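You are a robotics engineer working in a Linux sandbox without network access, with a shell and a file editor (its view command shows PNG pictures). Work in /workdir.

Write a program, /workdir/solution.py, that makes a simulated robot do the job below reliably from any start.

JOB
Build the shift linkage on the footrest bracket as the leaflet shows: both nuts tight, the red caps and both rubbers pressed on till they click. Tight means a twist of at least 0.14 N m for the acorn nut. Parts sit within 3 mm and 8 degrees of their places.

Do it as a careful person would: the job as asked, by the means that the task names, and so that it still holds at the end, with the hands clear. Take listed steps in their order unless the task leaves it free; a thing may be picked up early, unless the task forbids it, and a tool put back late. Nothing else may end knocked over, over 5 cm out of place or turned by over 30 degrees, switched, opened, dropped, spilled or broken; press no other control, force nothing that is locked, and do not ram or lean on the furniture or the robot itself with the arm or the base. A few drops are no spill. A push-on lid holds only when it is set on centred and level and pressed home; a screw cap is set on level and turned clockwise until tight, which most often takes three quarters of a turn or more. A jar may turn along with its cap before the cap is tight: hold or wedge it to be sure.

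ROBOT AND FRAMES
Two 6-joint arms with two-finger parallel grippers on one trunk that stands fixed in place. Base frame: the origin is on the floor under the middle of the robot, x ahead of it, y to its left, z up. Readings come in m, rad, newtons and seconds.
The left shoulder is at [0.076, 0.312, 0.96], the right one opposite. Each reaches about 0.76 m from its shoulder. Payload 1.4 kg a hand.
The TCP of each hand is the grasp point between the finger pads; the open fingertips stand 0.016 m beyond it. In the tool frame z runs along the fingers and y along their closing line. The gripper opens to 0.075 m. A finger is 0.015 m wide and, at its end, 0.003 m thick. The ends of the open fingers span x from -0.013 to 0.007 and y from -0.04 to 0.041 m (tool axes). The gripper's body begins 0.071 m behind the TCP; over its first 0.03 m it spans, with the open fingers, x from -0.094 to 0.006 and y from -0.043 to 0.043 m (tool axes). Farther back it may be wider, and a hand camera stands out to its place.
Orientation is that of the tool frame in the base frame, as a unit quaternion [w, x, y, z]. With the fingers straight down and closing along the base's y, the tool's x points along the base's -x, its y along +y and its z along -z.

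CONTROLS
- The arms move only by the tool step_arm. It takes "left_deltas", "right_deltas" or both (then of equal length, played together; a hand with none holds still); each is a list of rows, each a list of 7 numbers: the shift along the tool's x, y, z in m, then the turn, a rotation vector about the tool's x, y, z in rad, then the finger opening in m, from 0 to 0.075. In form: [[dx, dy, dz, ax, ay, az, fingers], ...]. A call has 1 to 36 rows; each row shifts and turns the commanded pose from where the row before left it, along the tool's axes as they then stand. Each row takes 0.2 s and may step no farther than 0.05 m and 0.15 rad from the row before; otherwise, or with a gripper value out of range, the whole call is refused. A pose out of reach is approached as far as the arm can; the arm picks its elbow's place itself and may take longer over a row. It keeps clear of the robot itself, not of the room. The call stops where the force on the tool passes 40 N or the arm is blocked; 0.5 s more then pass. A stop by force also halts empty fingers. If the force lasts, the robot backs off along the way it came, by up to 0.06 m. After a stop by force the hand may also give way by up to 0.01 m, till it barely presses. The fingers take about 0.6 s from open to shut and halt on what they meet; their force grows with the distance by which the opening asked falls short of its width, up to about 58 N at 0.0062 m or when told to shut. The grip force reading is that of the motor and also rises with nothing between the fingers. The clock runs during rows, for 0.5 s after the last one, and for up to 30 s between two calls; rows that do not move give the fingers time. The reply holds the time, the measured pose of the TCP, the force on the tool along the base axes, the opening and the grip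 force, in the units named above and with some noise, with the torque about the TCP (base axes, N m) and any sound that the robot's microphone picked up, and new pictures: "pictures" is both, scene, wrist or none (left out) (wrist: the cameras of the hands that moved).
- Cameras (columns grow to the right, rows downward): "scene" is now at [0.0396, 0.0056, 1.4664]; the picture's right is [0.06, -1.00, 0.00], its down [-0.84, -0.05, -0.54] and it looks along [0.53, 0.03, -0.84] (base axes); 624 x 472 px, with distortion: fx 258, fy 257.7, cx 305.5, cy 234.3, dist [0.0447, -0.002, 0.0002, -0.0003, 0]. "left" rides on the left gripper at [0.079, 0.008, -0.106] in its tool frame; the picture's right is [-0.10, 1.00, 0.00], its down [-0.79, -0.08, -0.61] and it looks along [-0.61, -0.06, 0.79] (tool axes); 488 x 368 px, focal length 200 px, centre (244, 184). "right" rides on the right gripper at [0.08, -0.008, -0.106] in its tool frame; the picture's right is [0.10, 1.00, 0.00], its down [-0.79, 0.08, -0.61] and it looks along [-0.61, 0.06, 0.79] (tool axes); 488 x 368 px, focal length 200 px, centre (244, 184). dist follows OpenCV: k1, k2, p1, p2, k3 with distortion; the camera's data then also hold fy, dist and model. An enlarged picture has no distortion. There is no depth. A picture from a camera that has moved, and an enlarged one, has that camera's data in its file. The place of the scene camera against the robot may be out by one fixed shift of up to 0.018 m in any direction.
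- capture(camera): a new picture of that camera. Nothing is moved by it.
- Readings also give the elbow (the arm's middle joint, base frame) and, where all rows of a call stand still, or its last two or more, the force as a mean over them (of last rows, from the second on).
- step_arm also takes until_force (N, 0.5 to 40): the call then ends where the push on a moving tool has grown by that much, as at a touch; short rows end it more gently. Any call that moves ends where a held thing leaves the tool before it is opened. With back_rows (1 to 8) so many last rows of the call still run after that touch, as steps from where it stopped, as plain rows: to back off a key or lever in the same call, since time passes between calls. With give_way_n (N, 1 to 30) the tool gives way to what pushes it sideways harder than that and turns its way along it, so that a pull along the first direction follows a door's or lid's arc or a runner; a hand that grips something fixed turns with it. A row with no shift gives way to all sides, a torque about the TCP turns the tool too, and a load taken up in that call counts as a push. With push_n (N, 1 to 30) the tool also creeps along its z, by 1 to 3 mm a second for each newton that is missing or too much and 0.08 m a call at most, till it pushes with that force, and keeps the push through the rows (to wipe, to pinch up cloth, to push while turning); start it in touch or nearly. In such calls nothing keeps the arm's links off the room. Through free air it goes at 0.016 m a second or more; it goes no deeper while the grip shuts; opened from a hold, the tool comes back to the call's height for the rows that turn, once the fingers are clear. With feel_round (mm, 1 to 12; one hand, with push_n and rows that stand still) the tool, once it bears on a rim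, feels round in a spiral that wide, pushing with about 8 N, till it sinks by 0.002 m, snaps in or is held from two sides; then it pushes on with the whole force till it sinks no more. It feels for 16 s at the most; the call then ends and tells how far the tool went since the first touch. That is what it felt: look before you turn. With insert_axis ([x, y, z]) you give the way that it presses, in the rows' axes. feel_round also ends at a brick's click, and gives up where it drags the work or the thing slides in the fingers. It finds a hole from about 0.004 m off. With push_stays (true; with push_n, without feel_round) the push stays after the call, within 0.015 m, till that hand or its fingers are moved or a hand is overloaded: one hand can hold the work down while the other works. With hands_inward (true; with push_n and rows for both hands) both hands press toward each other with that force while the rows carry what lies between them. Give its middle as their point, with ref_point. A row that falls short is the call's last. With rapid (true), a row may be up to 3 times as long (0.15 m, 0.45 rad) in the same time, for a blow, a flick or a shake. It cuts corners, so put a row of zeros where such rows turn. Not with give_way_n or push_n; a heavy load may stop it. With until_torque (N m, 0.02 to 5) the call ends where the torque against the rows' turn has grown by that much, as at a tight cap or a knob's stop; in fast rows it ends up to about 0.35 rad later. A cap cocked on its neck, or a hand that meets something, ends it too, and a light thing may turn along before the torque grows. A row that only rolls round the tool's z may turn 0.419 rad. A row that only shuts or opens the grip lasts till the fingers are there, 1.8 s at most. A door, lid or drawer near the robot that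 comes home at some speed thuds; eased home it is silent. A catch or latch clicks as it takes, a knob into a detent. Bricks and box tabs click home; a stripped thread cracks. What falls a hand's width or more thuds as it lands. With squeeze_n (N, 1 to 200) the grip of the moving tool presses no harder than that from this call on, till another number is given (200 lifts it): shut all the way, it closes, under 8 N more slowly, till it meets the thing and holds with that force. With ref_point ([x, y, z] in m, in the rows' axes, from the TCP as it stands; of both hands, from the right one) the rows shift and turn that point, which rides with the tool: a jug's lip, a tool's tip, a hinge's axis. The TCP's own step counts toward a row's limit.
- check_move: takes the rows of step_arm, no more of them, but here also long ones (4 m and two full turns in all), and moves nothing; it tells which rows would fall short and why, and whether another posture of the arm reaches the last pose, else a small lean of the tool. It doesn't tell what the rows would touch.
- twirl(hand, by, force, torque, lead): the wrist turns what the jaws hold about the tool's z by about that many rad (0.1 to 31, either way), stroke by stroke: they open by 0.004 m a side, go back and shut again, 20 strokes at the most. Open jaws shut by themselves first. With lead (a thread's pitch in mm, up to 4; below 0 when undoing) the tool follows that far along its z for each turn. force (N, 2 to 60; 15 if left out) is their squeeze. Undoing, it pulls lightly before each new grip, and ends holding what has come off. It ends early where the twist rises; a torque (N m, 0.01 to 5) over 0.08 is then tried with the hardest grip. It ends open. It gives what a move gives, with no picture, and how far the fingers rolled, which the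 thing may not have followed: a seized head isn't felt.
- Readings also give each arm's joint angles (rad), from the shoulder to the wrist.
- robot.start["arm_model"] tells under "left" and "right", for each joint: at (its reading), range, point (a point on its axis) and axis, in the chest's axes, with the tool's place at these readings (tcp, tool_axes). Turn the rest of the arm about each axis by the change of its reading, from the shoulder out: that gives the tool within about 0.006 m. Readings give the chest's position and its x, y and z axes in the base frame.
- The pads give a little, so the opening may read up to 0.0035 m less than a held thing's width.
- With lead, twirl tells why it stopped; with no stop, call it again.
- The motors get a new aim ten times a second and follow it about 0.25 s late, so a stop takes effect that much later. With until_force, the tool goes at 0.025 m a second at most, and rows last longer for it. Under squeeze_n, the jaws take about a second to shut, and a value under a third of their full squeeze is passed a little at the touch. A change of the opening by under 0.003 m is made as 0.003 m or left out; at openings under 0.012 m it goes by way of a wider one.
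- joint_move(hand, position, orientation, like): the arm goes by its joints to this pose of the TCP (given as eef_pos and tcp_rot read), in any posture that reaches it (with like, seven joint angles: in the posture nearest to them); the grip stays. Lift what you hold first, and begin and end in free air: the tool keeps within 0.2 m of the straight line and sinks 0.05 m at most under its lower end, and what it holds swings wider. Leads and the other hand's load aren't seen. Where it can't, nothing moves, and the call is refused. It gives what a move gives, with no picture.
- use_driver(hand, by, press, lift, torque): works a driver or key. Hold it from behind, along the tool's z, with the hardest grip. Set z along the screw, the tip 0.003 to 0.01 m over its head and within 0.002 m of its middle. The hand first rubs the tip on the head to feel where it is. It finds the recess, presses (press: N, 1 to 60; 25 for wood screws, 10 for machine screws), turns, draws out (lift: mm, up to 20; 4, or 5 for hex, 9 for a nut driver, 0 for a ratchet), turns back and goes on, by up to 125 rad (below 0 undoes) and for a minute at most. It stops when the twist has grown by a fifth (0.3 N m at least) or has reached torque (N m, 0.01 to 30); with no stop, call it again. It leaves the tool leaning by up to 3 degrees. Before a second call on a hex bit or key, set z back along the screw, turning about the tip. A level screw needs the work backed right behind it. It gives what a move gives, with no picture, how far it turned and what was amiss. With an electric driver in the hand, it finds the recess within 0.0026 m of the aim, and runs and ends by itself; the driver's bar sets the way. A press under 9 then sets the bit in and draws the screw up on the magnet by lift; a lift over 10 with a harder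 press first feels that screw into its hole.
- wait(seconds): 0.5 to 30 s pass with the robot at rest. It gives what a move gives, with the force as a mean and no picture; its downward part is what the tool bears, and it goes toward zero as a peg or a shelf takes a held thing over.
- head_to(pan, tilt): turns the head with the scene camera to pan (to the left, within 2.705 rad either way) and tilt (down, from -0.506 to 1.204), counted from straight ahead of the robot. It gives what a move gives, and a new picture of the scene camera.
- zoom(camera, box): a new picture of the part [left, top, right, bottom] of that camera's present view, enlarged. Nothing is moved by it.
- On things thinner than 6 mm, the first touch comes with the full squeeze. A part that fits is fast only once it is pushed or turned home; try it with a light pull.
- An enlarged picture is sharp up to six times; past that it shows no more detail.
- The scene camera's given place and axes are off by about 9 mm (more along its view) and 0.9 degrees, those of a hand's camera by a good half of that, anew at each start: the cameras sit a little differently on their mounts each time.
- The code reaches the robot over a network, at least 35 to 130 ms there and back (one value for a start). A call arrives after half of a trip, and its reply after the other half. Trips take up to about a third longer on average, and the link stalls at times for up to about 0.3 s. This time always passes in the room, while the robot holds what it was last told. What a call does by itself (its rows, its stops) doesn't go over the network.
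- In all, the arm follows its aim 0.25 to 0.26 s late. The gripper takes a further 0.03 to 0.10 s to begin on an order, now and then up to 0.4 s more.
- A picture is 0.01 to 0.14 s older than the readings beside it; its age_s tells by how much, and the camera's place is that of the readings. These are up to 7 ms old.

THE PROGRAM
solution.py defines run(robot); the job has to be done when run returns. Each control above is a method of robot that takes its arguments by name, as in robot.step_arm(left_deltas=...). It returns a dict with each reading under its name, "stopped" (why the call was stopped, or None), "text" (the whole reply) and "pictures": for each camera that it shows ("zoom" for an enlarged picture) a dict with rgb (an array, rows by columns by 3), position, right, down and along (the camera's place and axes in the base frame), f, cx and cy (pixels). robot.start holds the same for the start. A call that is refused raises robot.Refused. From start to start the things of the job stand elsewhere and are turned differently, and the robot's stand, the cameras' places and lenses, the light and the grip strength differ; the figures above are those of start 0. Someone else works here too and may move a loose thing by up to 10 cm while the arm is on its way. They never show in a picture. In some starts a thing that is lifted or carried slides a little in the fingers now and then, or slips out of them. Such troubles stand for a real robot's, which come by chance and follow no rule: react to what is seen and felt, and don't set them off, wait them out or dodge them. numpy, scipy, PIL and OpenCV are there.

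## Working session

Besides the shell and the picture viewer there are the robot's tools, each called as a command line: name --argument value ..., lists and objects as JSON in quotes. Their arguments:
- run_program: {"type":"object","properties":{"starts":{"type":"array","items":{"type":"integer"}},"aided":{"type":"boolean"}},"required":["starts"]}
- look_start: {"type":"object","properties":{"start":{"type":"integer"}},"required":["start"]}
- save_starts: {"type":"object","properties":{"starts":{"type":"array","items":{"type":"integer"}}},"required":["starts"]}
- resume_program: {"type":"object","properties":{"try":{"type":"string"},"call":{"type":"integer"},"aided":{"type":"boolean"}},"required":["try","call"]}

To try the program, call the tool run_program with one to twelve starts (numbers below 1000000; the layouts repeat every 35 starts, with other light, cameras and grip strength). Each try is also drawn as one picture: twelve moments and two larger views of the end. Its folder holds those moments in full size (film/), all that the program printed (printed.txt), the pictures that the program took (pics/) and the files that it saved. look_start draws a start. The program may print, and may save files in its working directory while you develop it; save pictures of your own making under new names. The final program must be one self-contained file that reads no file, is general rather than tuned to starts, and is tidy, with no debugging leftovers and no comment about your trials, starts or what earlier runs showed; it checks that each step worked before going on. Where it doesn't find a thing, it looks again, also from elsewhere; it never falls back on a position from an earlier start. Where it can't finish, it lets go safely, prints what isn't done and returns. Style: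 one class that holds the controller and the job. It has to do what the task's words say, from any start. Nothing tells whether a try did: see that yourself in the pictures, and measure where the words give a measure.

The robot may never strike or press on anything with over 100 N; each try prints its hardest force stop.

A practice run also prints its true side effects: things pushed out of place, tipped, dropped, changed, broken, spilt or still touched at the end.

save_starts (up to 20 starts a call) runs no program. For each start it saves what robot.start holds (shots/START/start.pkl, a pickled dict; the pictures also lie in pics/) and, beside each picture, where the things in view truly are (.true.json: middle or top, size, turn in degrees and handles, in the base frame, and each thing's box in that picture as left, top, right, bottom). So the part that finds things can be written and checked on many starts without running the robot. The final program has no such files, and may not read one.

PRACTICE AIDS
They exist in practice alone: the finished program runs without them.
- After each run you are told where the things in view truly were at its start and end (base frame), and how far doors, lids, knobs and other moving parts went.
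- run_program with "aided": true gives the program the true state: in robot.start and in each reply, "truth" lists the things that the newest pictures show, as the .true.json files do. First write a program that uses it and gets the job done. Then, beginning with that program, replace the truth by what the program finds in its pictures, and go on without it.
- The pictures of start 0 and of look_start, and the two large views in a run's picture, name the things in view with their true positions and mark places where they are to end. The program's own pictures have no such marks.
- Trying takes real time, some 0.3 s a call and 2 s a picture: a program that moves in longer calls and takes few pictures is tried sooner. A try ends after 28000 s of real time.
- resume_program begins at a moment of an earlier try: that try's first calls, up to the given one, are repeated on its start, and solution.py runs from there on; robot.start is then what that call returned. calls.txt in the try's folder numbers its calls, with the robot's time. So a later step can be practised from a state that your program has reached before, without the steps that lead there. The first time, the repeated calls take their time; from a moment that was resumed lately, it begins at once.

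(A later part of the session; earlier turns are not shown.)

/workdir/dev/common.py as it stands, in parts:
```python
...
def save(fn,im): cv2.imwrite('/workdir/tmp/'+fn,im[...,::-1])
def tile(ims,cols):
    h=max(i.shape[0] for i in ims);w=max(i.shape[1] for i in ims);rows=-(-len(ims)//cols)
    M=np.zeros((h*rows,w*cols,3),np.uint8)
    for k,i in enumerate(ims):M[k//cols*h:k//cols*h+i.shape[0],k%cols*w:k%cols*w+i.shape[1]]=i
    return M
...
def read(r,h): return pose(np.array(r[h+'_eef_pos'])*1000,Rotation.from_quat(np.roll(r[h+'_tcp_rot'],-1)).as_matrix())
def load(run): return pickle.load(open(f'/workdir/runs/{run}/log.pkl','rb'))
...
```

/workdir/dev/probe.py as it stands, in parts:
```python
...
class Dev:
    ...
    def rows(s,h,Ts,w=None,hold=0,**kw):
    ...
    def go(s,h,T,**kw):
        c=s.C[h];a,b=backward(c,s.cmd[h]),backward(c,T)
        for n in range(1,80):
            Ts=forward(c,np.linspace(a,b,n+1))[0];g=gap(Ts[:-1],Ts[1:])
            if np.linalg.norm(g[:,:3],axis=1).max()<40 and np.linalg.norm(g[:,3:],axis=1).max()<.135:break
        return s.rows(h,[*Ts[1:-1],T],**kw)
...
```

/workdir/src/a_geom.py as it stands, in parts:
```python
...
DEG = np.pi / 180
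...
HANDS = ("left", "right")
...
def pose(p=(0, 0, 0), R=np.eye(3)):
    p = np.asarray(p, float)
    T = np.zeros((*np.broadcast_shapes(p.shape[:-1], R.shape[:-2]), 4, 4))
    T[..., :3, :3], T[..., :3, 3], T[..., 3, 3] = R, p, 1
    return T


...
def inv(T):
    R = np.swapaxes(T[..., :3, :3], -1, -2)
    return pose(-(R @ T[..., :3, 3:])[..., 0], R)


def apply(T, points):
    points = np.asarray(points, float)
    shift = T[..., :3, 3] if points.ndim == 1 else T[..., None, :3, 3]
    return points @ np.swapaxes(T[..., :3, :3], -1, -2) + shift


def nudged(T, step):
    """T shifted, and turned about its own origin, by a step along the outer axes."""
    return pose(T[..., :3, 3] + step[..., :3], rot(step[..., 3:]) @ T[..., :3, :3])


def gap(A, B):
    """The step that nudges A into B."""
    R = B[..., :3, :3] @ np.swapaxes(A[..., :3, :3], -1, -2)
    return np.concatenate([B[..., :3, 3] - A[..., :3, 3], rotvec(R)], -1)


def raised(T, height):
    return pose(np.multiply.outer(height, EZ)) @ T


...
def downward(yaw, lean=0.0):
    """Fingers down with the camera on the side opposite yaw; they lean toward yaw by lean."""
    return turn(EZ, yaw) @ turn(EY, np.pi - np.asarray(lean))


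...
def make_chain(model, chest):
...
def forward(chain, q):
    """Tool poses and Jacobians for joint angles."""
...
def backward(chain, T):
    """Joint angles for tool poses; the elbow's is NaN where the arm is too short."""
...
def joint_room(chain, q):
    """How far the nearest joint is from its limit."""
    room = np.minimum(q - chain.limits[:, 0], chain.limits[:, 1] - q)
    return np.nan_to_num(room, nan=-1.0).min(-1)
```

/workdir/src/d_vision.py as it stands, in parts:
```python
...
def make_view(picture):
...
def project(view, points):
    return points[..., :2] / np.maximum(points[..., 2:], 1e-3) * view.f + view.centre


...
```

View /workdir/tmp/a.png

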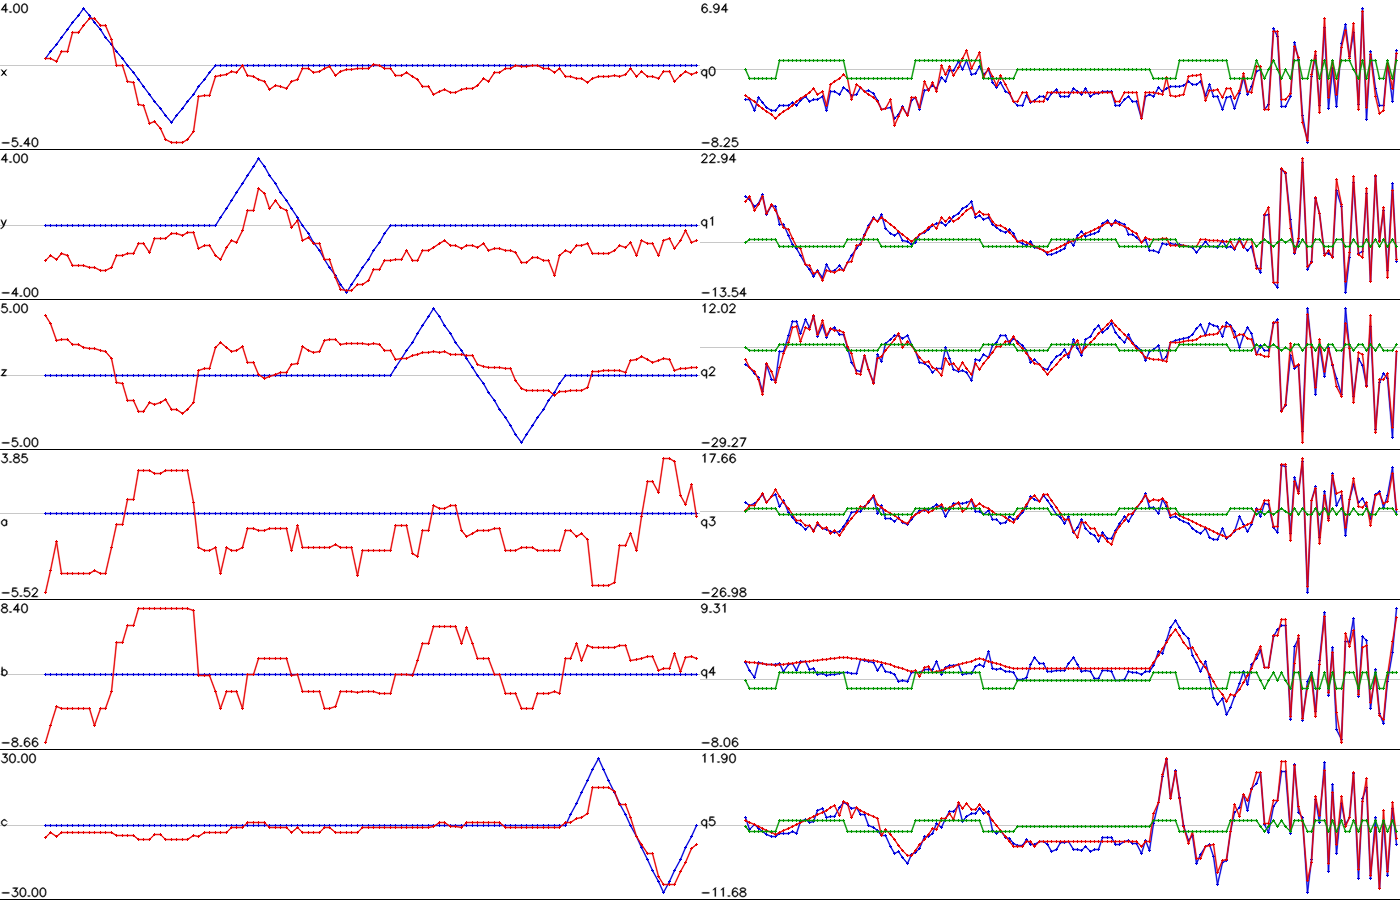

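```bash
cd /workdir && cat > dev/k3.py <<'EOF'
exec(open('/workdir/dev/common.py').read())
L=load('008_start0');st=L[0][2];h='left';c=make_chain(st['arm_model'][h],np.array(st['chest position']))
E=[e for e in L if 'tag' in e[3]][119:]
C=np.array([e[3]['cmd'][h] for e in E]);R=np.array([read(e[3],h) for e in E]);qc=backward(c,C);qr=backward(c,R)
for i in range(1,len(E)):print(E[i][3]['tag'],((qc[i]-qr[i-1])*1000).round().astype(int),((qc[i]-qr[i])*1000).round().astype(int),gap(C[i],R[i])[:3].round(1),E[i][3][h+'_ft_force'])
print(qc[0]);print(forward(c,qc[0])[1])
for run in sorted(glob.glob('/workdir/runs/00[67]_*')):
  L=load(os.path.basename(run));st=L[0][2]
  for h in HANDS:
    c=make_chain(st['arm_model'][h],np.array(st['chest position']))
    E=[e for e in L if e[0]=='step_arm' and h+'_deltas' in e[1] and e[1].get('pictures')]
    qc=backward(c,np.array([e[3]['cmd'][h] for e in E]));qr=backward(c,np.array([read(e[3],h) for e in E]))
    s=np.sign(np.diff(qc,axis=0));lag=(qc-qr)[1:]*1000
    fit=[np.linalg.lstsq(np.c_[s[:,j],np.ones(len(s))],lag[:,j],rcond=None) for j in range(6)]
    print(run[-7:],h[0],np.array([f[0][0] for f in fit]).round(1),np.array([f[0][1] for f in fit]).round(1),np.array([np.sqrt(f[1][0]/9) for f in fit]).round(1))
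EOF
python3 dev/k3.py
```

```text
(6, 0) [  2 -14  13  -9  18  45] [ 0 -6 -2  1  3  8] [-1.4  0.3 -3.4] [1.2, 0.4, 0.3]
(7, 0) [ 0 -6 -2  1  3  8] [ 0 -8  1 -2  4 10] [-1.5  0.3 -3.5] [1.2, -0.4, -0.4]
(6, 1) [-36   7   8 -48 -46 -50] [-5  8 -1  3  2  0] [ 0.4 -2.8  3.3] [-0.9, -0.1, 0.4]
(7, 1) [-5  8 -1  3  2  0] [-4  8 -1  2  2 -1] [ 0.5 -2.6  3.4] [1.1, -0.7, 1.5]
(6, 2) [ 41 -88 186 -82  18   5] [  5 -11   7  -5   6   3] [ 0.   1.5 -3. ] [2.4, -0.4, -0.4]
(7, 2) [  5 -11   7  -5   6   3] [  4 -12   9  -7   7   4] [-0.4  1.1 -3.3] [1.6, -0.4, -0.4]
(6, 3) [ -12   79 -187  122   75   44] [ -4  20 -19  15   7  10] [-0.6 -2.8  4.5] [0.8, 0.1, -0.3]
(7, 3) [ -4  20 -19  15   7  10] [ -4  19 -18  15   7  10] [-0.4 -2.9  4.3] [-1.0, 1.4, 0.2]
(6, 4) [-16  30 -23 -12 -62  -3] [-3  6 -2 -7 -5 -1] [-1.7 -0.1  2.3] [-3.5, 1.4, -0.6]
(6, 5) [ 24 -20  31  25  35  33] [ 3 -3 -6 11  4 11] [ 0.6  1.  -2.9] [0.5, -0.2, -0.5]
(6, 6) [ 14 -25  11   5  69 130] [ 1  0 -5  7  5  2] [-0.1 -0.3 -1.2] [2.1, -1.2, 0.1]
(6, 7) [ -54  134 -242  158  -79    5] [ -5  22 -26  17  -5   1] [-0.8 -1.5  3.7] [-2.9, 1.1, -0.1]
(6, 8) [ -16  -40   89 -103  -35 -137] [ -8  -7  12 -27   0 -12] [-5.2 -2.9 -0.5] [-4.0, -0.1, 0.2]
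(6, 9) [  48 -124  225 -145   51  -99] [-1 -5  0  4  1 -6] [ 0.  -0.9 -2.3] [2.6, -1.6, 0.8]
(6, 10) [   0   77 -182  139  -40   44] [  2  12 -15   8  -4   5] [-0.   1.8  1.9] [-4.6, 1.8, -0.9]
(6, 11) [-64  26 -11 -31 -43  41] [-4  8  1 -9  3  1] [-1.7 -2.   4. ] [2.4, -0.4, 1.4]
(6, 12) [40 -5 -4  5 48 63] [ 5 -3 -9  7  9 11] [-0.9  1.7 -3.5] [4.3, -1.3, -0.1]
(6, 13) [ -22  -49  114  -78  -19 -218] [-4 -3  0 -2 -2 -8] [-1.5 -1.7 -1.3] [1.7, -1.7, 0.8]
(6, 14) [ 42 -14   7  51 113 304] [ 0 -4 -6 13  4  7] [ 0.5 -0.6 -3.1] [-1.7, 1.0, -0.8]
(6, 15) [-44  24 -30  -2 -81 -91] [-4 14 -9  2 -6 -5] [-0.7 -0.9  4.1] [1.1, -1.0, 0.2]
(6, 16) [ 19  66 -81  24 -24  18] [  3  10 -14   5  -8   4] [-0.5  3.3  0.8] [-0.9, 0.7, -0.1]
(6, 17) [ 19 -46  36 -24   7 -19] [  5 -14  12  -8   5   0] [ 0.5  1.6 -3.2] [-0.1, 0.2, -1.1]
(6, 18) [  7 -59 127 -50  28 -45] [ 2 -4  0  4  5  1] [ 0.3 -0.2 -1.8] [-2.3, 0.5, -0.3]
(6, 19) [   1  159 -350  236   26   96] [  4  17 -15   9   8   9] [0.3 1.  4.1] [-4.2, 1.3, -0.6]
(6, 20) [ -34  -71  183 -177  -80 -212] [-4 -3 -3  3 -2 -9] [-1.1 -1.7 -2.2] [1.9, -1.5, -0.2]
(6, 21) [ 24 -92 174 -96  44 117] [ 7 -2 -6  4  6  5] [-0.1  2.7 -2.4] [-1.0, 0.2, 0.7]
(6, 22) [ -11  154 -310  252   46   70] [ -6  13 -12   2   5   7] [-2.5 -2.7  3.3] [-4.0, 2.3, -0.2]
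(6, 23) [  11 -134  251 -157   -9  -52] [  2 -10   7  -2  -4  -9] [ 0.7  1.1 -3. ] [3.5, -1.3, 0.4]
(6, 24) [  9  77 -97 -14   9  67] [ -2  18 -25   6   1   2] [-4.   0.3  2. ] [-3.6, 1.2, -0.6]
(6, 25) [  -9    1  -18    6  -67 -255] [ -4   1 -11   7  -4 -11] [-1.9 -1.1 -2.4] [2.0, -1.5, 0.3]
(6, 26) [-27  23 -42  20 -44  95] [-4  9 -8  1 -6  1] [-1.2 -0.7  1.9] [-1.6, 2.1, 0.4]
(6, 27) [ 29 -24 -22  51  48 -97] [ 1 -7 -9  5  0 -9] [-2.   0.8 -5.8] [-0.9, 0.6, -0.8]
(6, 28) [ -34  103 -198  123   21  141] [ -4  16 -28  15   4   3] [-2.5 -1.5  0.8] [-3.9, 1.6, 0.6]
(6, 29) [  39  -86  228 -210   58  -26] [ 2 -5 -1 -1  9 -3] [-1.4 -0.1 -2.8] [4.0, -1.8, -0.3]
[0.37 0.92 1.07 0.97 1.68 0.56]
[[-180.24 -122.17 -270.44 -228.02   61.73    8.77]
 [-449.88   47.58  105.34   88.81  156.17  -43.2 ]
 [  -0.   -464.62 -253.95   -5.86   -4.61    0.  ]
 [   0.      0.36    0.36    0.36    0.92   -0.2 ]
 [   0.      0.93    0.93    0.93   -0.36   -0.04]
 [  -1.      0.      0.      0.      0.18    0.98]]
_start1 l [2.6 6.1 6.8 2.9 4.7 5.4] [ 0.2  0.6 -1.2  0.3  0.8  0.7] [1.5 2.1 4.  4.2 2.3 2.8]
_start1 r [1.8 7.3 6.9 5.8 5.7 3.8] [-0.1 -0.4  2.1  0.2 -0.3 -2.8] [2.6 3.9 5.7 5.2 3.  2.5]
_start2 l [3.3 6.5 3.  4.4 5.1 4. ] [ 1.9 -0.1 -1.3  0.2  2.3  0.7] [1.5 3.3 5.3 6.  3.2 2.9]
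_start2 r [ 2.3 10.7 10.1  5.2  5.2  4.1] [-0.3  3.  -6.8  4.5  0.5 -0.6] [ 0.9  5.7 10.1  7.1  2.6  2.4]
_start3 l [3.1 6.3 6.3 3.1 4.3 4.1] [-2.  -4.2  4.7 -2.3 -1.7 -2.3] [2.1 2.8 4.1 3.8 2.  2.6]
_start3 r [2.9 8.  6.8 4.7 3.8 3.1] [-0.7 -2.   0.2  0.3  0.6 -0.7] [ 0.8  5.9 11.1  7.2  1.9  2.5]
start11 l [2.9 4.6 5.5 4.2 4.5 3.8] [-0.4  0.1  0.8 -2.  -0.1  0.1] [2.4 4.9 6.6 5.8 2.5 1.9]
start11 r [3.3 8.8 8.1 1.7 4.  4.9] [ -0.9   9.1 -16.2   7.    0.4   2.4] [ 2.6  6.7 14.   9.8  2.8  3.7]
start13 l [2.7 8.5 6.1 1.8 4.3 5.6] [ 0.8 -0.3 -0.5  0.9  0.9 -2.3] [1.1 3.7 6.5 3.5 3.2 3.3]
start13 r [2.  5.1 1.1 2.2 4.9 4.8] [-0.6  0.1 -1.8  2.6 -0.4 -0.9] [ 1.5  6.8 17.5  9.7  2.6  2.5]
start14 l [3.3 9.2 4.3 6.2 3.7 6.3] [ 0.2 -2.4  5.9 -2.6 -0.5 -2.4] [ 3.2  6.9 11.2  5.2  1.7  3.4]
start14 r [3.4 8.1 4.4 3.  6.6 5.5] [-0.6 -3.2  3.  -0.7  0.2 -0.2] [2.5 5.1 7.9 5.4 4.1 2.8]
start15 l [1.9 3.  6.7 5.6 5.  6.4] [ 0.2  0.4 -1.2  2.  -0.8 -0.6] [ 2.6  6.6 10.3  4.7  3.5  3.4]
start15 r [2.5 5.1 4.  4.8 4.  7. ] [-1.2  2.2 -4.2  1.7  0.1 -0.6] [1.7 4.3 6.1 4.3 3.1 2.4]
start17 l [ 2.7  9.5 10.1  7.8  3.7  5.8] [-0.4  0.7 -6.5  1.7  1.4  1. ] [ 1.6  4.7 10.3  7.   2.6  2.9]
start17 r [2.2 9.3 3.9 5.3 7.1 4. ] [ 1.5 -0.6  0.7  1.6 -1.2 -1. ] [ 2.2  5.4 14.4  6.8  2.8  3.8]
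_start5 l [2.2 7.  4.8 4.4 5.2 4.8] [-1.7  1.9 -3.1 -1.1 -0.6 -1.9] [2.9 2.2 3.9 4.8 2.9 4.3]
_start5 r [2.6 9.3 7.7 6.  4.8 3.4] [-0.4  1.6 -2.1  2.3 -0.6  0.2] [ 2.1  4.8 10.3  5.6  2.7  2.6]
_start6 l [2.1 5.7 6.3 1.9 4.8 4.7] [ 0.2  2.1 -4.4  0.7 -0.6 -0.1] [1.3 3.7 5.  3.6 2.9 2.4]
_start6 r [3.5 8.3 9.  5.7 4.6 4.1] [-1.3  2.2 -8.7  5.6 -0.9 -0.3] [1.  4.9 7.1 5.5 3.  3.6]
_start8 l [0.8 4.5 1.  0.6 4.  3.1] [-0.9 -2.9  1.9 -3.   0.4 -0.8] [1.4 4.6 7.5 4.6 2.7 2.5]
_start8 r [2.  6.5 4.4 4.3 4.5 4.1] [ 0.4 -0.9 -1.1  1.6  0.7 -0.6] [ 2.   6.1 10.3  6.8  2.1  3.7]
```

```bash
cd /workdir && cat > dev/e6.py <<'EOF'
def run(robot):
    np.set_printoptions(suppress=True,precision=2,linewidth=200)
    d=Dev(robot);h='left';c=d.C[h]
    DB=np.array([2.5,7,7,4.5,4.5,4.5])*1e-3
    for mode in 'ABCEFG':
        rng=np.random.default_rng(0);out=[]
        for k in range(8):
            T=pose([rng.uniform(400,500),rng.uniform(50,250),900])@downward(rng.uniform(-1,.3),rng.uniform(5,30)*DEG)
            d.go(h,raised(T,60));errs=[]
            q=backward(c,T);J=forward(c,q)[1]
            if mode in 'ABC':
                d.go(h,T)
                for it in range(8):
                    R=d.read(h);e=gap(R,T);errs.append(e[:3])
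                    if mode=='A':d.rows(h,[nudged(d.cmd[h],e*[1,1,1,.5,.5,.5])])
                    if mode=='B':
                        qc,qr=backward(c,d.cmd[h]),backward(c,R);eq=q-qr;lag=qc-qr;s=np.sign(eq)
                        big=np.abs(eq)*np.linalg.norm(J[:3],axis=0)>.35
                        qn=np.where(big,qr+eq+s*np.maximum(lag*s,DB*.7),qc+eq*.5)
                        d.rows(h,[forward(c,qn)[0]])
                    if mode=='C':
                        qc=backward(c,d.cmd[h]) if it==0 else backward(c,nudged(d.cmd[h],e*.8))
                        amp=np.repeat([2.2,-1.8,1.4,-1.1,.8,0],2)
                        d.rows(h,forward(c,qc+amp[:,None]*DB*[1,1,-1,1,1,1])[0])
            else:
                d.go(h,raised(T,16))
                for it in range(8):
                    R=d.read(h);G=raised(T,16-2*it);e=gap(R,G);errs.append(e[:3])
                    if mode=='E':d.rows(h,[raised(nudged(d.cmd[h],e*[.7,.7,.5,.3,.3,.3]),-2)])
                    if mode=='G':d.rows(h,[raised(nudged(d.cmd[h],e*[1,1,.7,0,0,0]),-2)])
                    if mode=='F':
                        qc,qr=backward(c,d.cmd[h]),backward(c,R);eq=backward(c,raised(G,-2))-qr;lag=qc-qr;s=np.sign(eq)
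                        big=np.abs(eq)*np.linalg.norm(J[:3],axis=0)>.35
                        qn=np.where(big,qr+eq+s*np.maximum(lag*s,DB*.7),qc+eq*.5)
                        d.rows(h,[forward(c,qn)[0]])
            out.append(errs)
        out=np.array(out);print(mode,'xy',np.sqrt((out[...,:2]**2).sum(2).mean(0)),'z',np.sqrt((out[...,2]**2).mean(0)))
EOF
cat src/a_geom.py src/b_shape.py src/d_vision.py dev/probe.py dev/e6.py > solution.py
```

```text
(no output)
```

run_program --starts '[0,17]'

```text
start 0: the program crashed; ended at 29 s after 30 calls; force stops 0; side effects: none; picture: runs/009_start0/film.png
truly, at the start (base frame, m): pivot bushing middle [0.426, 0.427, 0.748], turned 52.0 degrees; shift lever middle [0.562, 0.321, 0.768], turned -105.0 degrees; thrust washer middle [0.44, 0.335, 0.759], turned -90.0 degrees; shift arm middle [0.533, -0.126, 0.76], turned 9.0 degrees; shift rod middle [0.635, 0.07, 0.764], turned -90.0 degrees; acorn nut middle [0.5, 0.27, 0.753], turned -90.0 degrees; acorn nut middle [0.492, -0.315, 0.749], turned 164.0 degrees; rod retaining cap middle [0.678, 0.247, 0.751], turned 144.0 degrees; rod retaining cap middle [0.502, -0.274, 0.747], turned 4.0 degrees; small toe rubber middle [0.476, -0.116, 0.754], turned -101.0 degrees; large foot peg rubber middle [0.657, -0.168, 0.76], turned -170.0 degrees; lock spring middle [0.487, -0.46, 0.756], turned -90.0 degrees; washer rest middle [0.44, 0.335, 0.751], turned -90.0 degrees; adjuster nut middle [0.486, -0.38, 0.752], turned -90.0 degrees; release parts board middle [0.523, -0.45, 0.75], turned -90.0 degrees; outer release ramp middle [0.543, -0.505, 0.752], turned -90.0 degrees
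truly, at the end (base frame, m): pivot bushing middle [0.426, 0.427, 0.748], turned 52.0 degrees; shift lever middle [0.562, 0.321, 0.768], turned -105.0 degrees; thrust washer middle [0.44, 0.335, 0.759], turned -90.0 degrees; shift arm middle [0.533, -0.126, 0.76], turned 9.0 degrees; shift rod middle [0.635, 0.07, 0.764], turned -90.0 degrees; acorn nut middle [0.5, 0.27, 0.753], turned -90.0 degrees; acorn nut middle [0.492, -0.315, 0.749], turned 164.0 degrees; rod retaining cap middle [0.678, 0.247, 0.751], turned 144.0 degrees; rod retaining cap middle [0.502, -0.274, 0.747], turned 4.0 degrees; small toe rubber middle [0.476, -0.116, 0.754], turned -101.0 degrees; large foot peg rubber middle [0.657, -0.168, 0.76], turned -170.0 degrees; washer rest middle [0.44, 0.335, 0.751], turned -90.0 degrees; footrest bracket middle [0.515, 0.08, 0.797], turned -90.0 degrees; blue job tray middle [0.54, 0.08, 0.746], turned -90.0 degrees; rod rest middle [0.635, 0.07, 0.752], turned -90.0 degrees; lock spring middle [0.487, -0.46, 0.756], turned -90.0 degrees
  r = _umath_linalg.det(a, signature=signature)
Traceback (most recent call last):
  File "solution.py", line 440, in run
    d.go(h,raised(T,60));errs=[]
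    ~~~~^^^^^^^^^^^^^^^^
  File "solution.py", line 420, in go
    Ts=forward(c,np.linspace(a,b,n+1))[0];g=gap(Ts[:-1],Ts[1:])
                                            ~~~^^^^^^^^^^^^^^^^
  File "solution.py", line 63, in gap
    return np.concatenate([B[..., :3, 3] - A[..., :3, 3], rotvec(R)], -1)
                                                          ~~~~~~^^^
  File "solution.py", line 30, in rotvec
    return Rotation.from_matrix(np.array(R).reshape(-1, 3, 3)).as_rotvec().reshape(R.shape[:-1])
           ~~~~~~~~~~~~~~~~~~~~^^^^^^^^^^^^^^^^^^^^^^^^^^^^^^^
  File "scipy/spatial/transform/_rotation.pyx", line 1159, in scipy.spatial.transform._rotation.Rotation.from_matrix
numpy.linalg.LinAlgError: SVD did not converge

start 17: the program crashed; ended at 28 s after 30 calls; force stops 0; side effects: none; picture: runs/009_start17/film.png
truly, at the start (base frame, m): pivot bushing middle [0.435, 0.343, 0.752], turned -111.0 degrees; shift lever middle [0.57, 0.318, 0.768], turned 124.0 degrees; thrust washer middle [0.44, 0.285, 0.759], turned -90.0 degrees; shift arm middle [0.622, -0.141, 0.76], turned 10.0 degrees; shift rod middle [0.635, 0.02, 0.764], turned -90.0 degrees; acorn nut middle [0.542, 0.192, 0.753], turned -107.0 degrees; acorn nut middle [0.507, -0.327, 0.749], turned 86.0 degrees; rod retaining cap middle [0.415, -0.248, 0.751], turned 58.0 degrees; small toe rubber middle [0.675, -0.157, 0.754], turned -180.0 degrees; large foot peg rubber middle [0.423, -0.329, 0.756], turned 79.0 degrees; footrest bracket middle [0.515, 0.03, 0.797], turned -90.0 degrees; washer rest middle [0.44, 0.285, 0.751], turned -90.0 degrees; blue job tray middle [0.54, 0.03, 0.746], turned -90.0 degrees; rod rest middle [0.635, 0.02, 0.752], turned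 -90.0 degrees; adjuster nut middle [0.486, -0.43, 0.752], turned -90.0 degrees
truly, at the end (base frame, m): pivot bushing middle [0.435, 0.343, 0.752], turned -111.0 degrees; shift lever middle [0.57, 0.318, 0.768], turned 124.0 degrees; thrust washer middle [0.44, 0.285, 0.759], turned -90.0 degrees; shift arm middle [0.622, -0.141, 0.76], turned 10.0 degrees; shift rod middle [0.635, 0.02, 0.764], turned -90.0 degrees; acorn nut middle [0.542, 0.192, 0.753], turned -107.0 degrees; acorn nut middle [0.507, -0.327, 0.749], turned 86.0 degrees; rod retaining cap middle [0.666, 0.216, 0.751], turned 21.0 degrees; rod retaining cap middle [0.415, -0.248, 0.751], turned 58.0 degrees; small toe rubber middle [0.675, -0.157, 0.754], turned -180.0 degrees; large foot peg rubber middle [0.423, -0.329, 0.756], turned 79.0 degrees; washer rest middle [0.44, 0.285, 0.751], turned -90.0 degrees; footrest bracket middle [0.515, 0.03, 0.797], turned -90.0 degrees; blue job tray middle [0.54, 0.03, 0.746], turned -90.0 degrees; rod rest middle [0.635, 0.02, 0.752], turned -90.0 degrees; yellow cloth middle [0.766, 0.342, 0.763], its own corners [[0.732, 0.439, 0.741], [0.817, 0.341, 0.741], [0.736, 0.229, 0.741], [0.763, 0.263, 0.759]], 18% lying open
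  r = _umath_linalg.det(a, signature=signature)
Traceback (most recent call last):
  File "solution.py", line 440, in run
    d.go(h,raised(T,60));errs=[]
    ~~~~^^^^^^^^^^^^^^^^
  File "solution.py", line 420, in go
    Ts=forward(c,np.linspace(a,b,n+1))[0];g=gap(Ts[:-1],Ts[1:])
                                            ~~~^^^^^^^^^^^^^^^^
  File "solution.py", line 63, in gap
    return np.concatenate([B[..., :3, 3] - A[..., :3, 3], rotvec(R)], -1)
                                                          ~~~~~~^^^
  File "solution.py", line 30, in rotvec
    return Rotation.from_matrix(np.array(R).reshape(-1, 3, 3)).as_rotvec().reshape(R.shape[:-1])
           ~~~~~~~~~~~~~~~~~~~~^^^^^^^^^^^^^^^^^^^^^^^^^^^^^^^
  File "scipy/spatial/transform/_rotation.pyx", line 1159, in scipy.spatial.transform._rotation.Rotation.from_matrix
numpy.linalg.LinAlgError: SVD did not converge
```

```bash
cd /workdir && python3 - <<'EOF'
s=open('dev/e6.py').read()
s=s.replace("""            T=pose([rng.uniform(400,500),rng.uniform(50,250),900])@downward(rng.uniform(-1,.3),rng.uniform(5,30)*DEG)
""","""            while True:
                T=pose([rng.uniform(400,500),rng.uniform(50,250),880])@downward(rng.uniform(-1,.3),rng.uniform(5,30)*DEG)
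                if (joint_room(c,backward(c,raised(T,np.array([0,40.]))))>.15).all():break
""").replace("raised(T,60)","raised(T,40)")
open('dev/e6.py','w').write(s)
EOF
cat src/a_geom.py src/b_shape.py src/d_vision.py dev/probe.py dev/e6.py > solution.py
```

```text
(no output)
```

run_program --starts '[0]'

```text
start 0: the program ran to its end; ended at 566 s after 480 calls; force stops 0; side effects: none; picture: runs/010_start0/film.png
truly, at the start (base frame, m): pivot bushing middle [0.426, 0.427, 0.748], turned 52.0 degrees; shift lever middle [0.562, 0.321, 0.768], turned -105.0 degrees; thrust washer middle [0.44, 0.335, 0.759], turned -90.0 degrees; shift arm middle [0.533, -0.126, 0.76], turned 9.0 degrees; shift rod middle [0.635, 0.07, 0.764], turned -90.0 degrees; acorn nut middle [0.5, 0.27, 0.753], turned -90.0 degrees; acorn nut middle [0.492, -0.315, 0.749], turned 164.0 degrees; rod retaining cap middle [0.678, 0.247, 0.751], turned 144.0 degrees; rod retaining cap middle [0.502, -0.274, 0.747], turned 4.0 degrees; small toe rubber middle [0.476, -0.116, 0.754], turned -101.0 degrees; large foot peg rubber middle [0.657, -0.168, 0.76], turned -170.0 degrees; lock spring middle [0.487, -0.46, 0.756], turned -90.0 degrees; washer rest middle [0.44, 0.335, 0.751], turned -90.0 degrees; adjuster nut middle [0.486, -0.38, 0.752], turned -90.0 degrees; release parts board middle [0.523, -0.45, 0.75], turned -90.0 degrees; outer release ramp middle [0.543, -0.505, 0.752], turned -90.0 degrees
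truly, at the end (base frame, m): pivot bushing middle [0.426, 0.427, 0.748], turned 52.0 degrees; shift lever middle [0.562, 0.321, 0.768], turned -105.0 degrees; thrust washer middle [0.44, 0.335, 0.759], turned -90.0 degrees; shift arm middle [0.533, -0.126, 0.76], turned 9.0 degrees; shift rod middle [0.635, 0.07, 0.764], turned -90.0 degrees; acorn nut middle [0.5, 0.27, 0.753], turned -90.0 degrees; acorn nut middle [0.492, -0.315, 0.749], turned 164.0 degrees; rod retaining cap middle [0.678, 0.247, 0.751], turned 144.0 degrees; rod retaining cap middle [0.502, -0.274, 0.747], turned 4.0 degrees; small toe rubber middle [0.476, -0.116, 0.754], turned -101.0 degrees; large foot peg rubber middle [0.657, -0.168, 0.76], turned -170.0 degrees; footrest bracket middle [0.515, 0.08, 0.797], turned -90.0 degrees; washer rest middle [0.44, 0.335, 0.751], turned -90.0 degrees; blue job tray middle [0.54, 0.08, 0.746], turned -90.0 degrees; rod rest middle [0.635, 0.07, 0.752], turned -90.0 degrees; lock spring middle [0.487, -0.46, 0.756], turned -90.0 degrees
A xy [1.39 0.9  0.76 0.65 0.76 0.55 0.43 0.76] z [4.   1.33 1.77 0.74 0.93 0.79 0.98 0.45]
B xy [1.33 0.93 1.05 0.87 1.29 1.52 1.28 1.2 ] z [3.38 1.71 1.68 0.94 0.93 1.2  1.5  1.02]
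C xy [1.92 1.49 0.75 0.77 0.37 0.7  0.84 0.55] z [2.85 1.59 1.12 1.08 0.55 0.86 0.6  0.4 ]
E xy [1.43 0.8  0.67 0.66 0.49 0.52 0.72 0.63] z [0.57 0.88 0.59 0.67 0.46 0.73 0.48 0.52]
F xy [1.84 0.79 1.1  1.33 1.15 1.57 1.07 1.26] z [0.76 2.58 2.71 2.5  2.09 2.09 2.39 2.63]
G xy [2.01 0.75 0.68 0.51 0.61 0.75 0.53 0.49] z [0.62 1.27 1.   0.6  0.68 0.76 0.63 0.32]
```

```bash
cd /workdir && cat > dev/k4.py <<'EOF'
exec(open('/workdir/dev/common.py').read())
ims=[]
for run in sorted(glob.glob('/workdir/runs/00[67]_*')):
  L=load(os.path.basename(run))
  Z=[e for e in L if e[0]=='zoom' and e[1]['camera']=='scene'][1:]
  for name in('small toe rubber','large foot peg rubber'):
    best=None
    for e in Z:
      for t in e[2].get('truth',[]):
        if t['name']==name:
          v=make_view(e[2]['pictures']['zoom']);u=project(v,apply(inv(v.pose),np.array(t['centre'])*1000));d=np.abs(u-v.size/2).max()
          if best is None or d<best[0]:best=(d,v,u,t)
    d,v,u,t=best;b=t.get('box');print(run[-7:],t['yaw'],t['tilt'],t['size'],b,end=';')
    im=cv2.getRectSubPix(v.rgb,(190,190),tuple(u));im=(255*(cv2.resize(im,None,fx=1.65,fy=1.65,interpolation=cv2.INTER_CUBIC)/255)**.55).astype(np.uint8)
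    cv2.putText(im,f"{run[-7:]} {t['yaw']} {t['tilt']}",(2,14),0,.5,(255,255,0),1);ims.append(im)
save('a.png',tile(ims,6))
EOF
python3 dev/k4.py
```

```text
_start1 -8.0 90 [0.022, 0.021, 0.043] None;_start1 95.0 90 [0.034, 0.032, 0.087] None;_start2 40.0 90 [0.022, 0.021, 0.043] None;_start2 -2.0 90 [0.034, 0.032, 0.087] None;_start3 -126.0 90 [0.022, 0.021, 0.043] None;_start3 -83.0 90 [0.034, 0.032, 0.087] None;start11 87.0 90 [0.022, 0.021, 0.043] None;start11 102.0 90 [0.034, 0.032, 0.087] None;start13 -176.0 90 [0.022, 0.021, 0.043] None;start13 90.0 0 [0.034, 0.032, 0.087] None;start14 -90.0 0 [0.022, 0.021, 0.043] None;start14 -96.0 90 [0.034, 0.032, 0.087] None;start15 -120.0 90 [0.022, 0.021, 0.043] None;start15 166.0 90 [0.034, 0.032, 0.087] None;start17 -180.0 90 [0.022, 0.021, 0.043] None;start17 79.0 90 [0.034, 0.032, 0.087] None;_start5 -82.0 90 [0.022, 0.021, 0.043] None;_start5 90.0 90 [0.034, 0.032, 0.087] None;_start6 122.0 90 [0.022, 0.021, 0.043] None;_start6 -30.0 90 [0.034, 0.032, 0.087] None;_start8 93.0 90 [0.022, 0.021, 0.043] None;_start8 107.0 90 [0.034, 0.032, 0.087] None;
```

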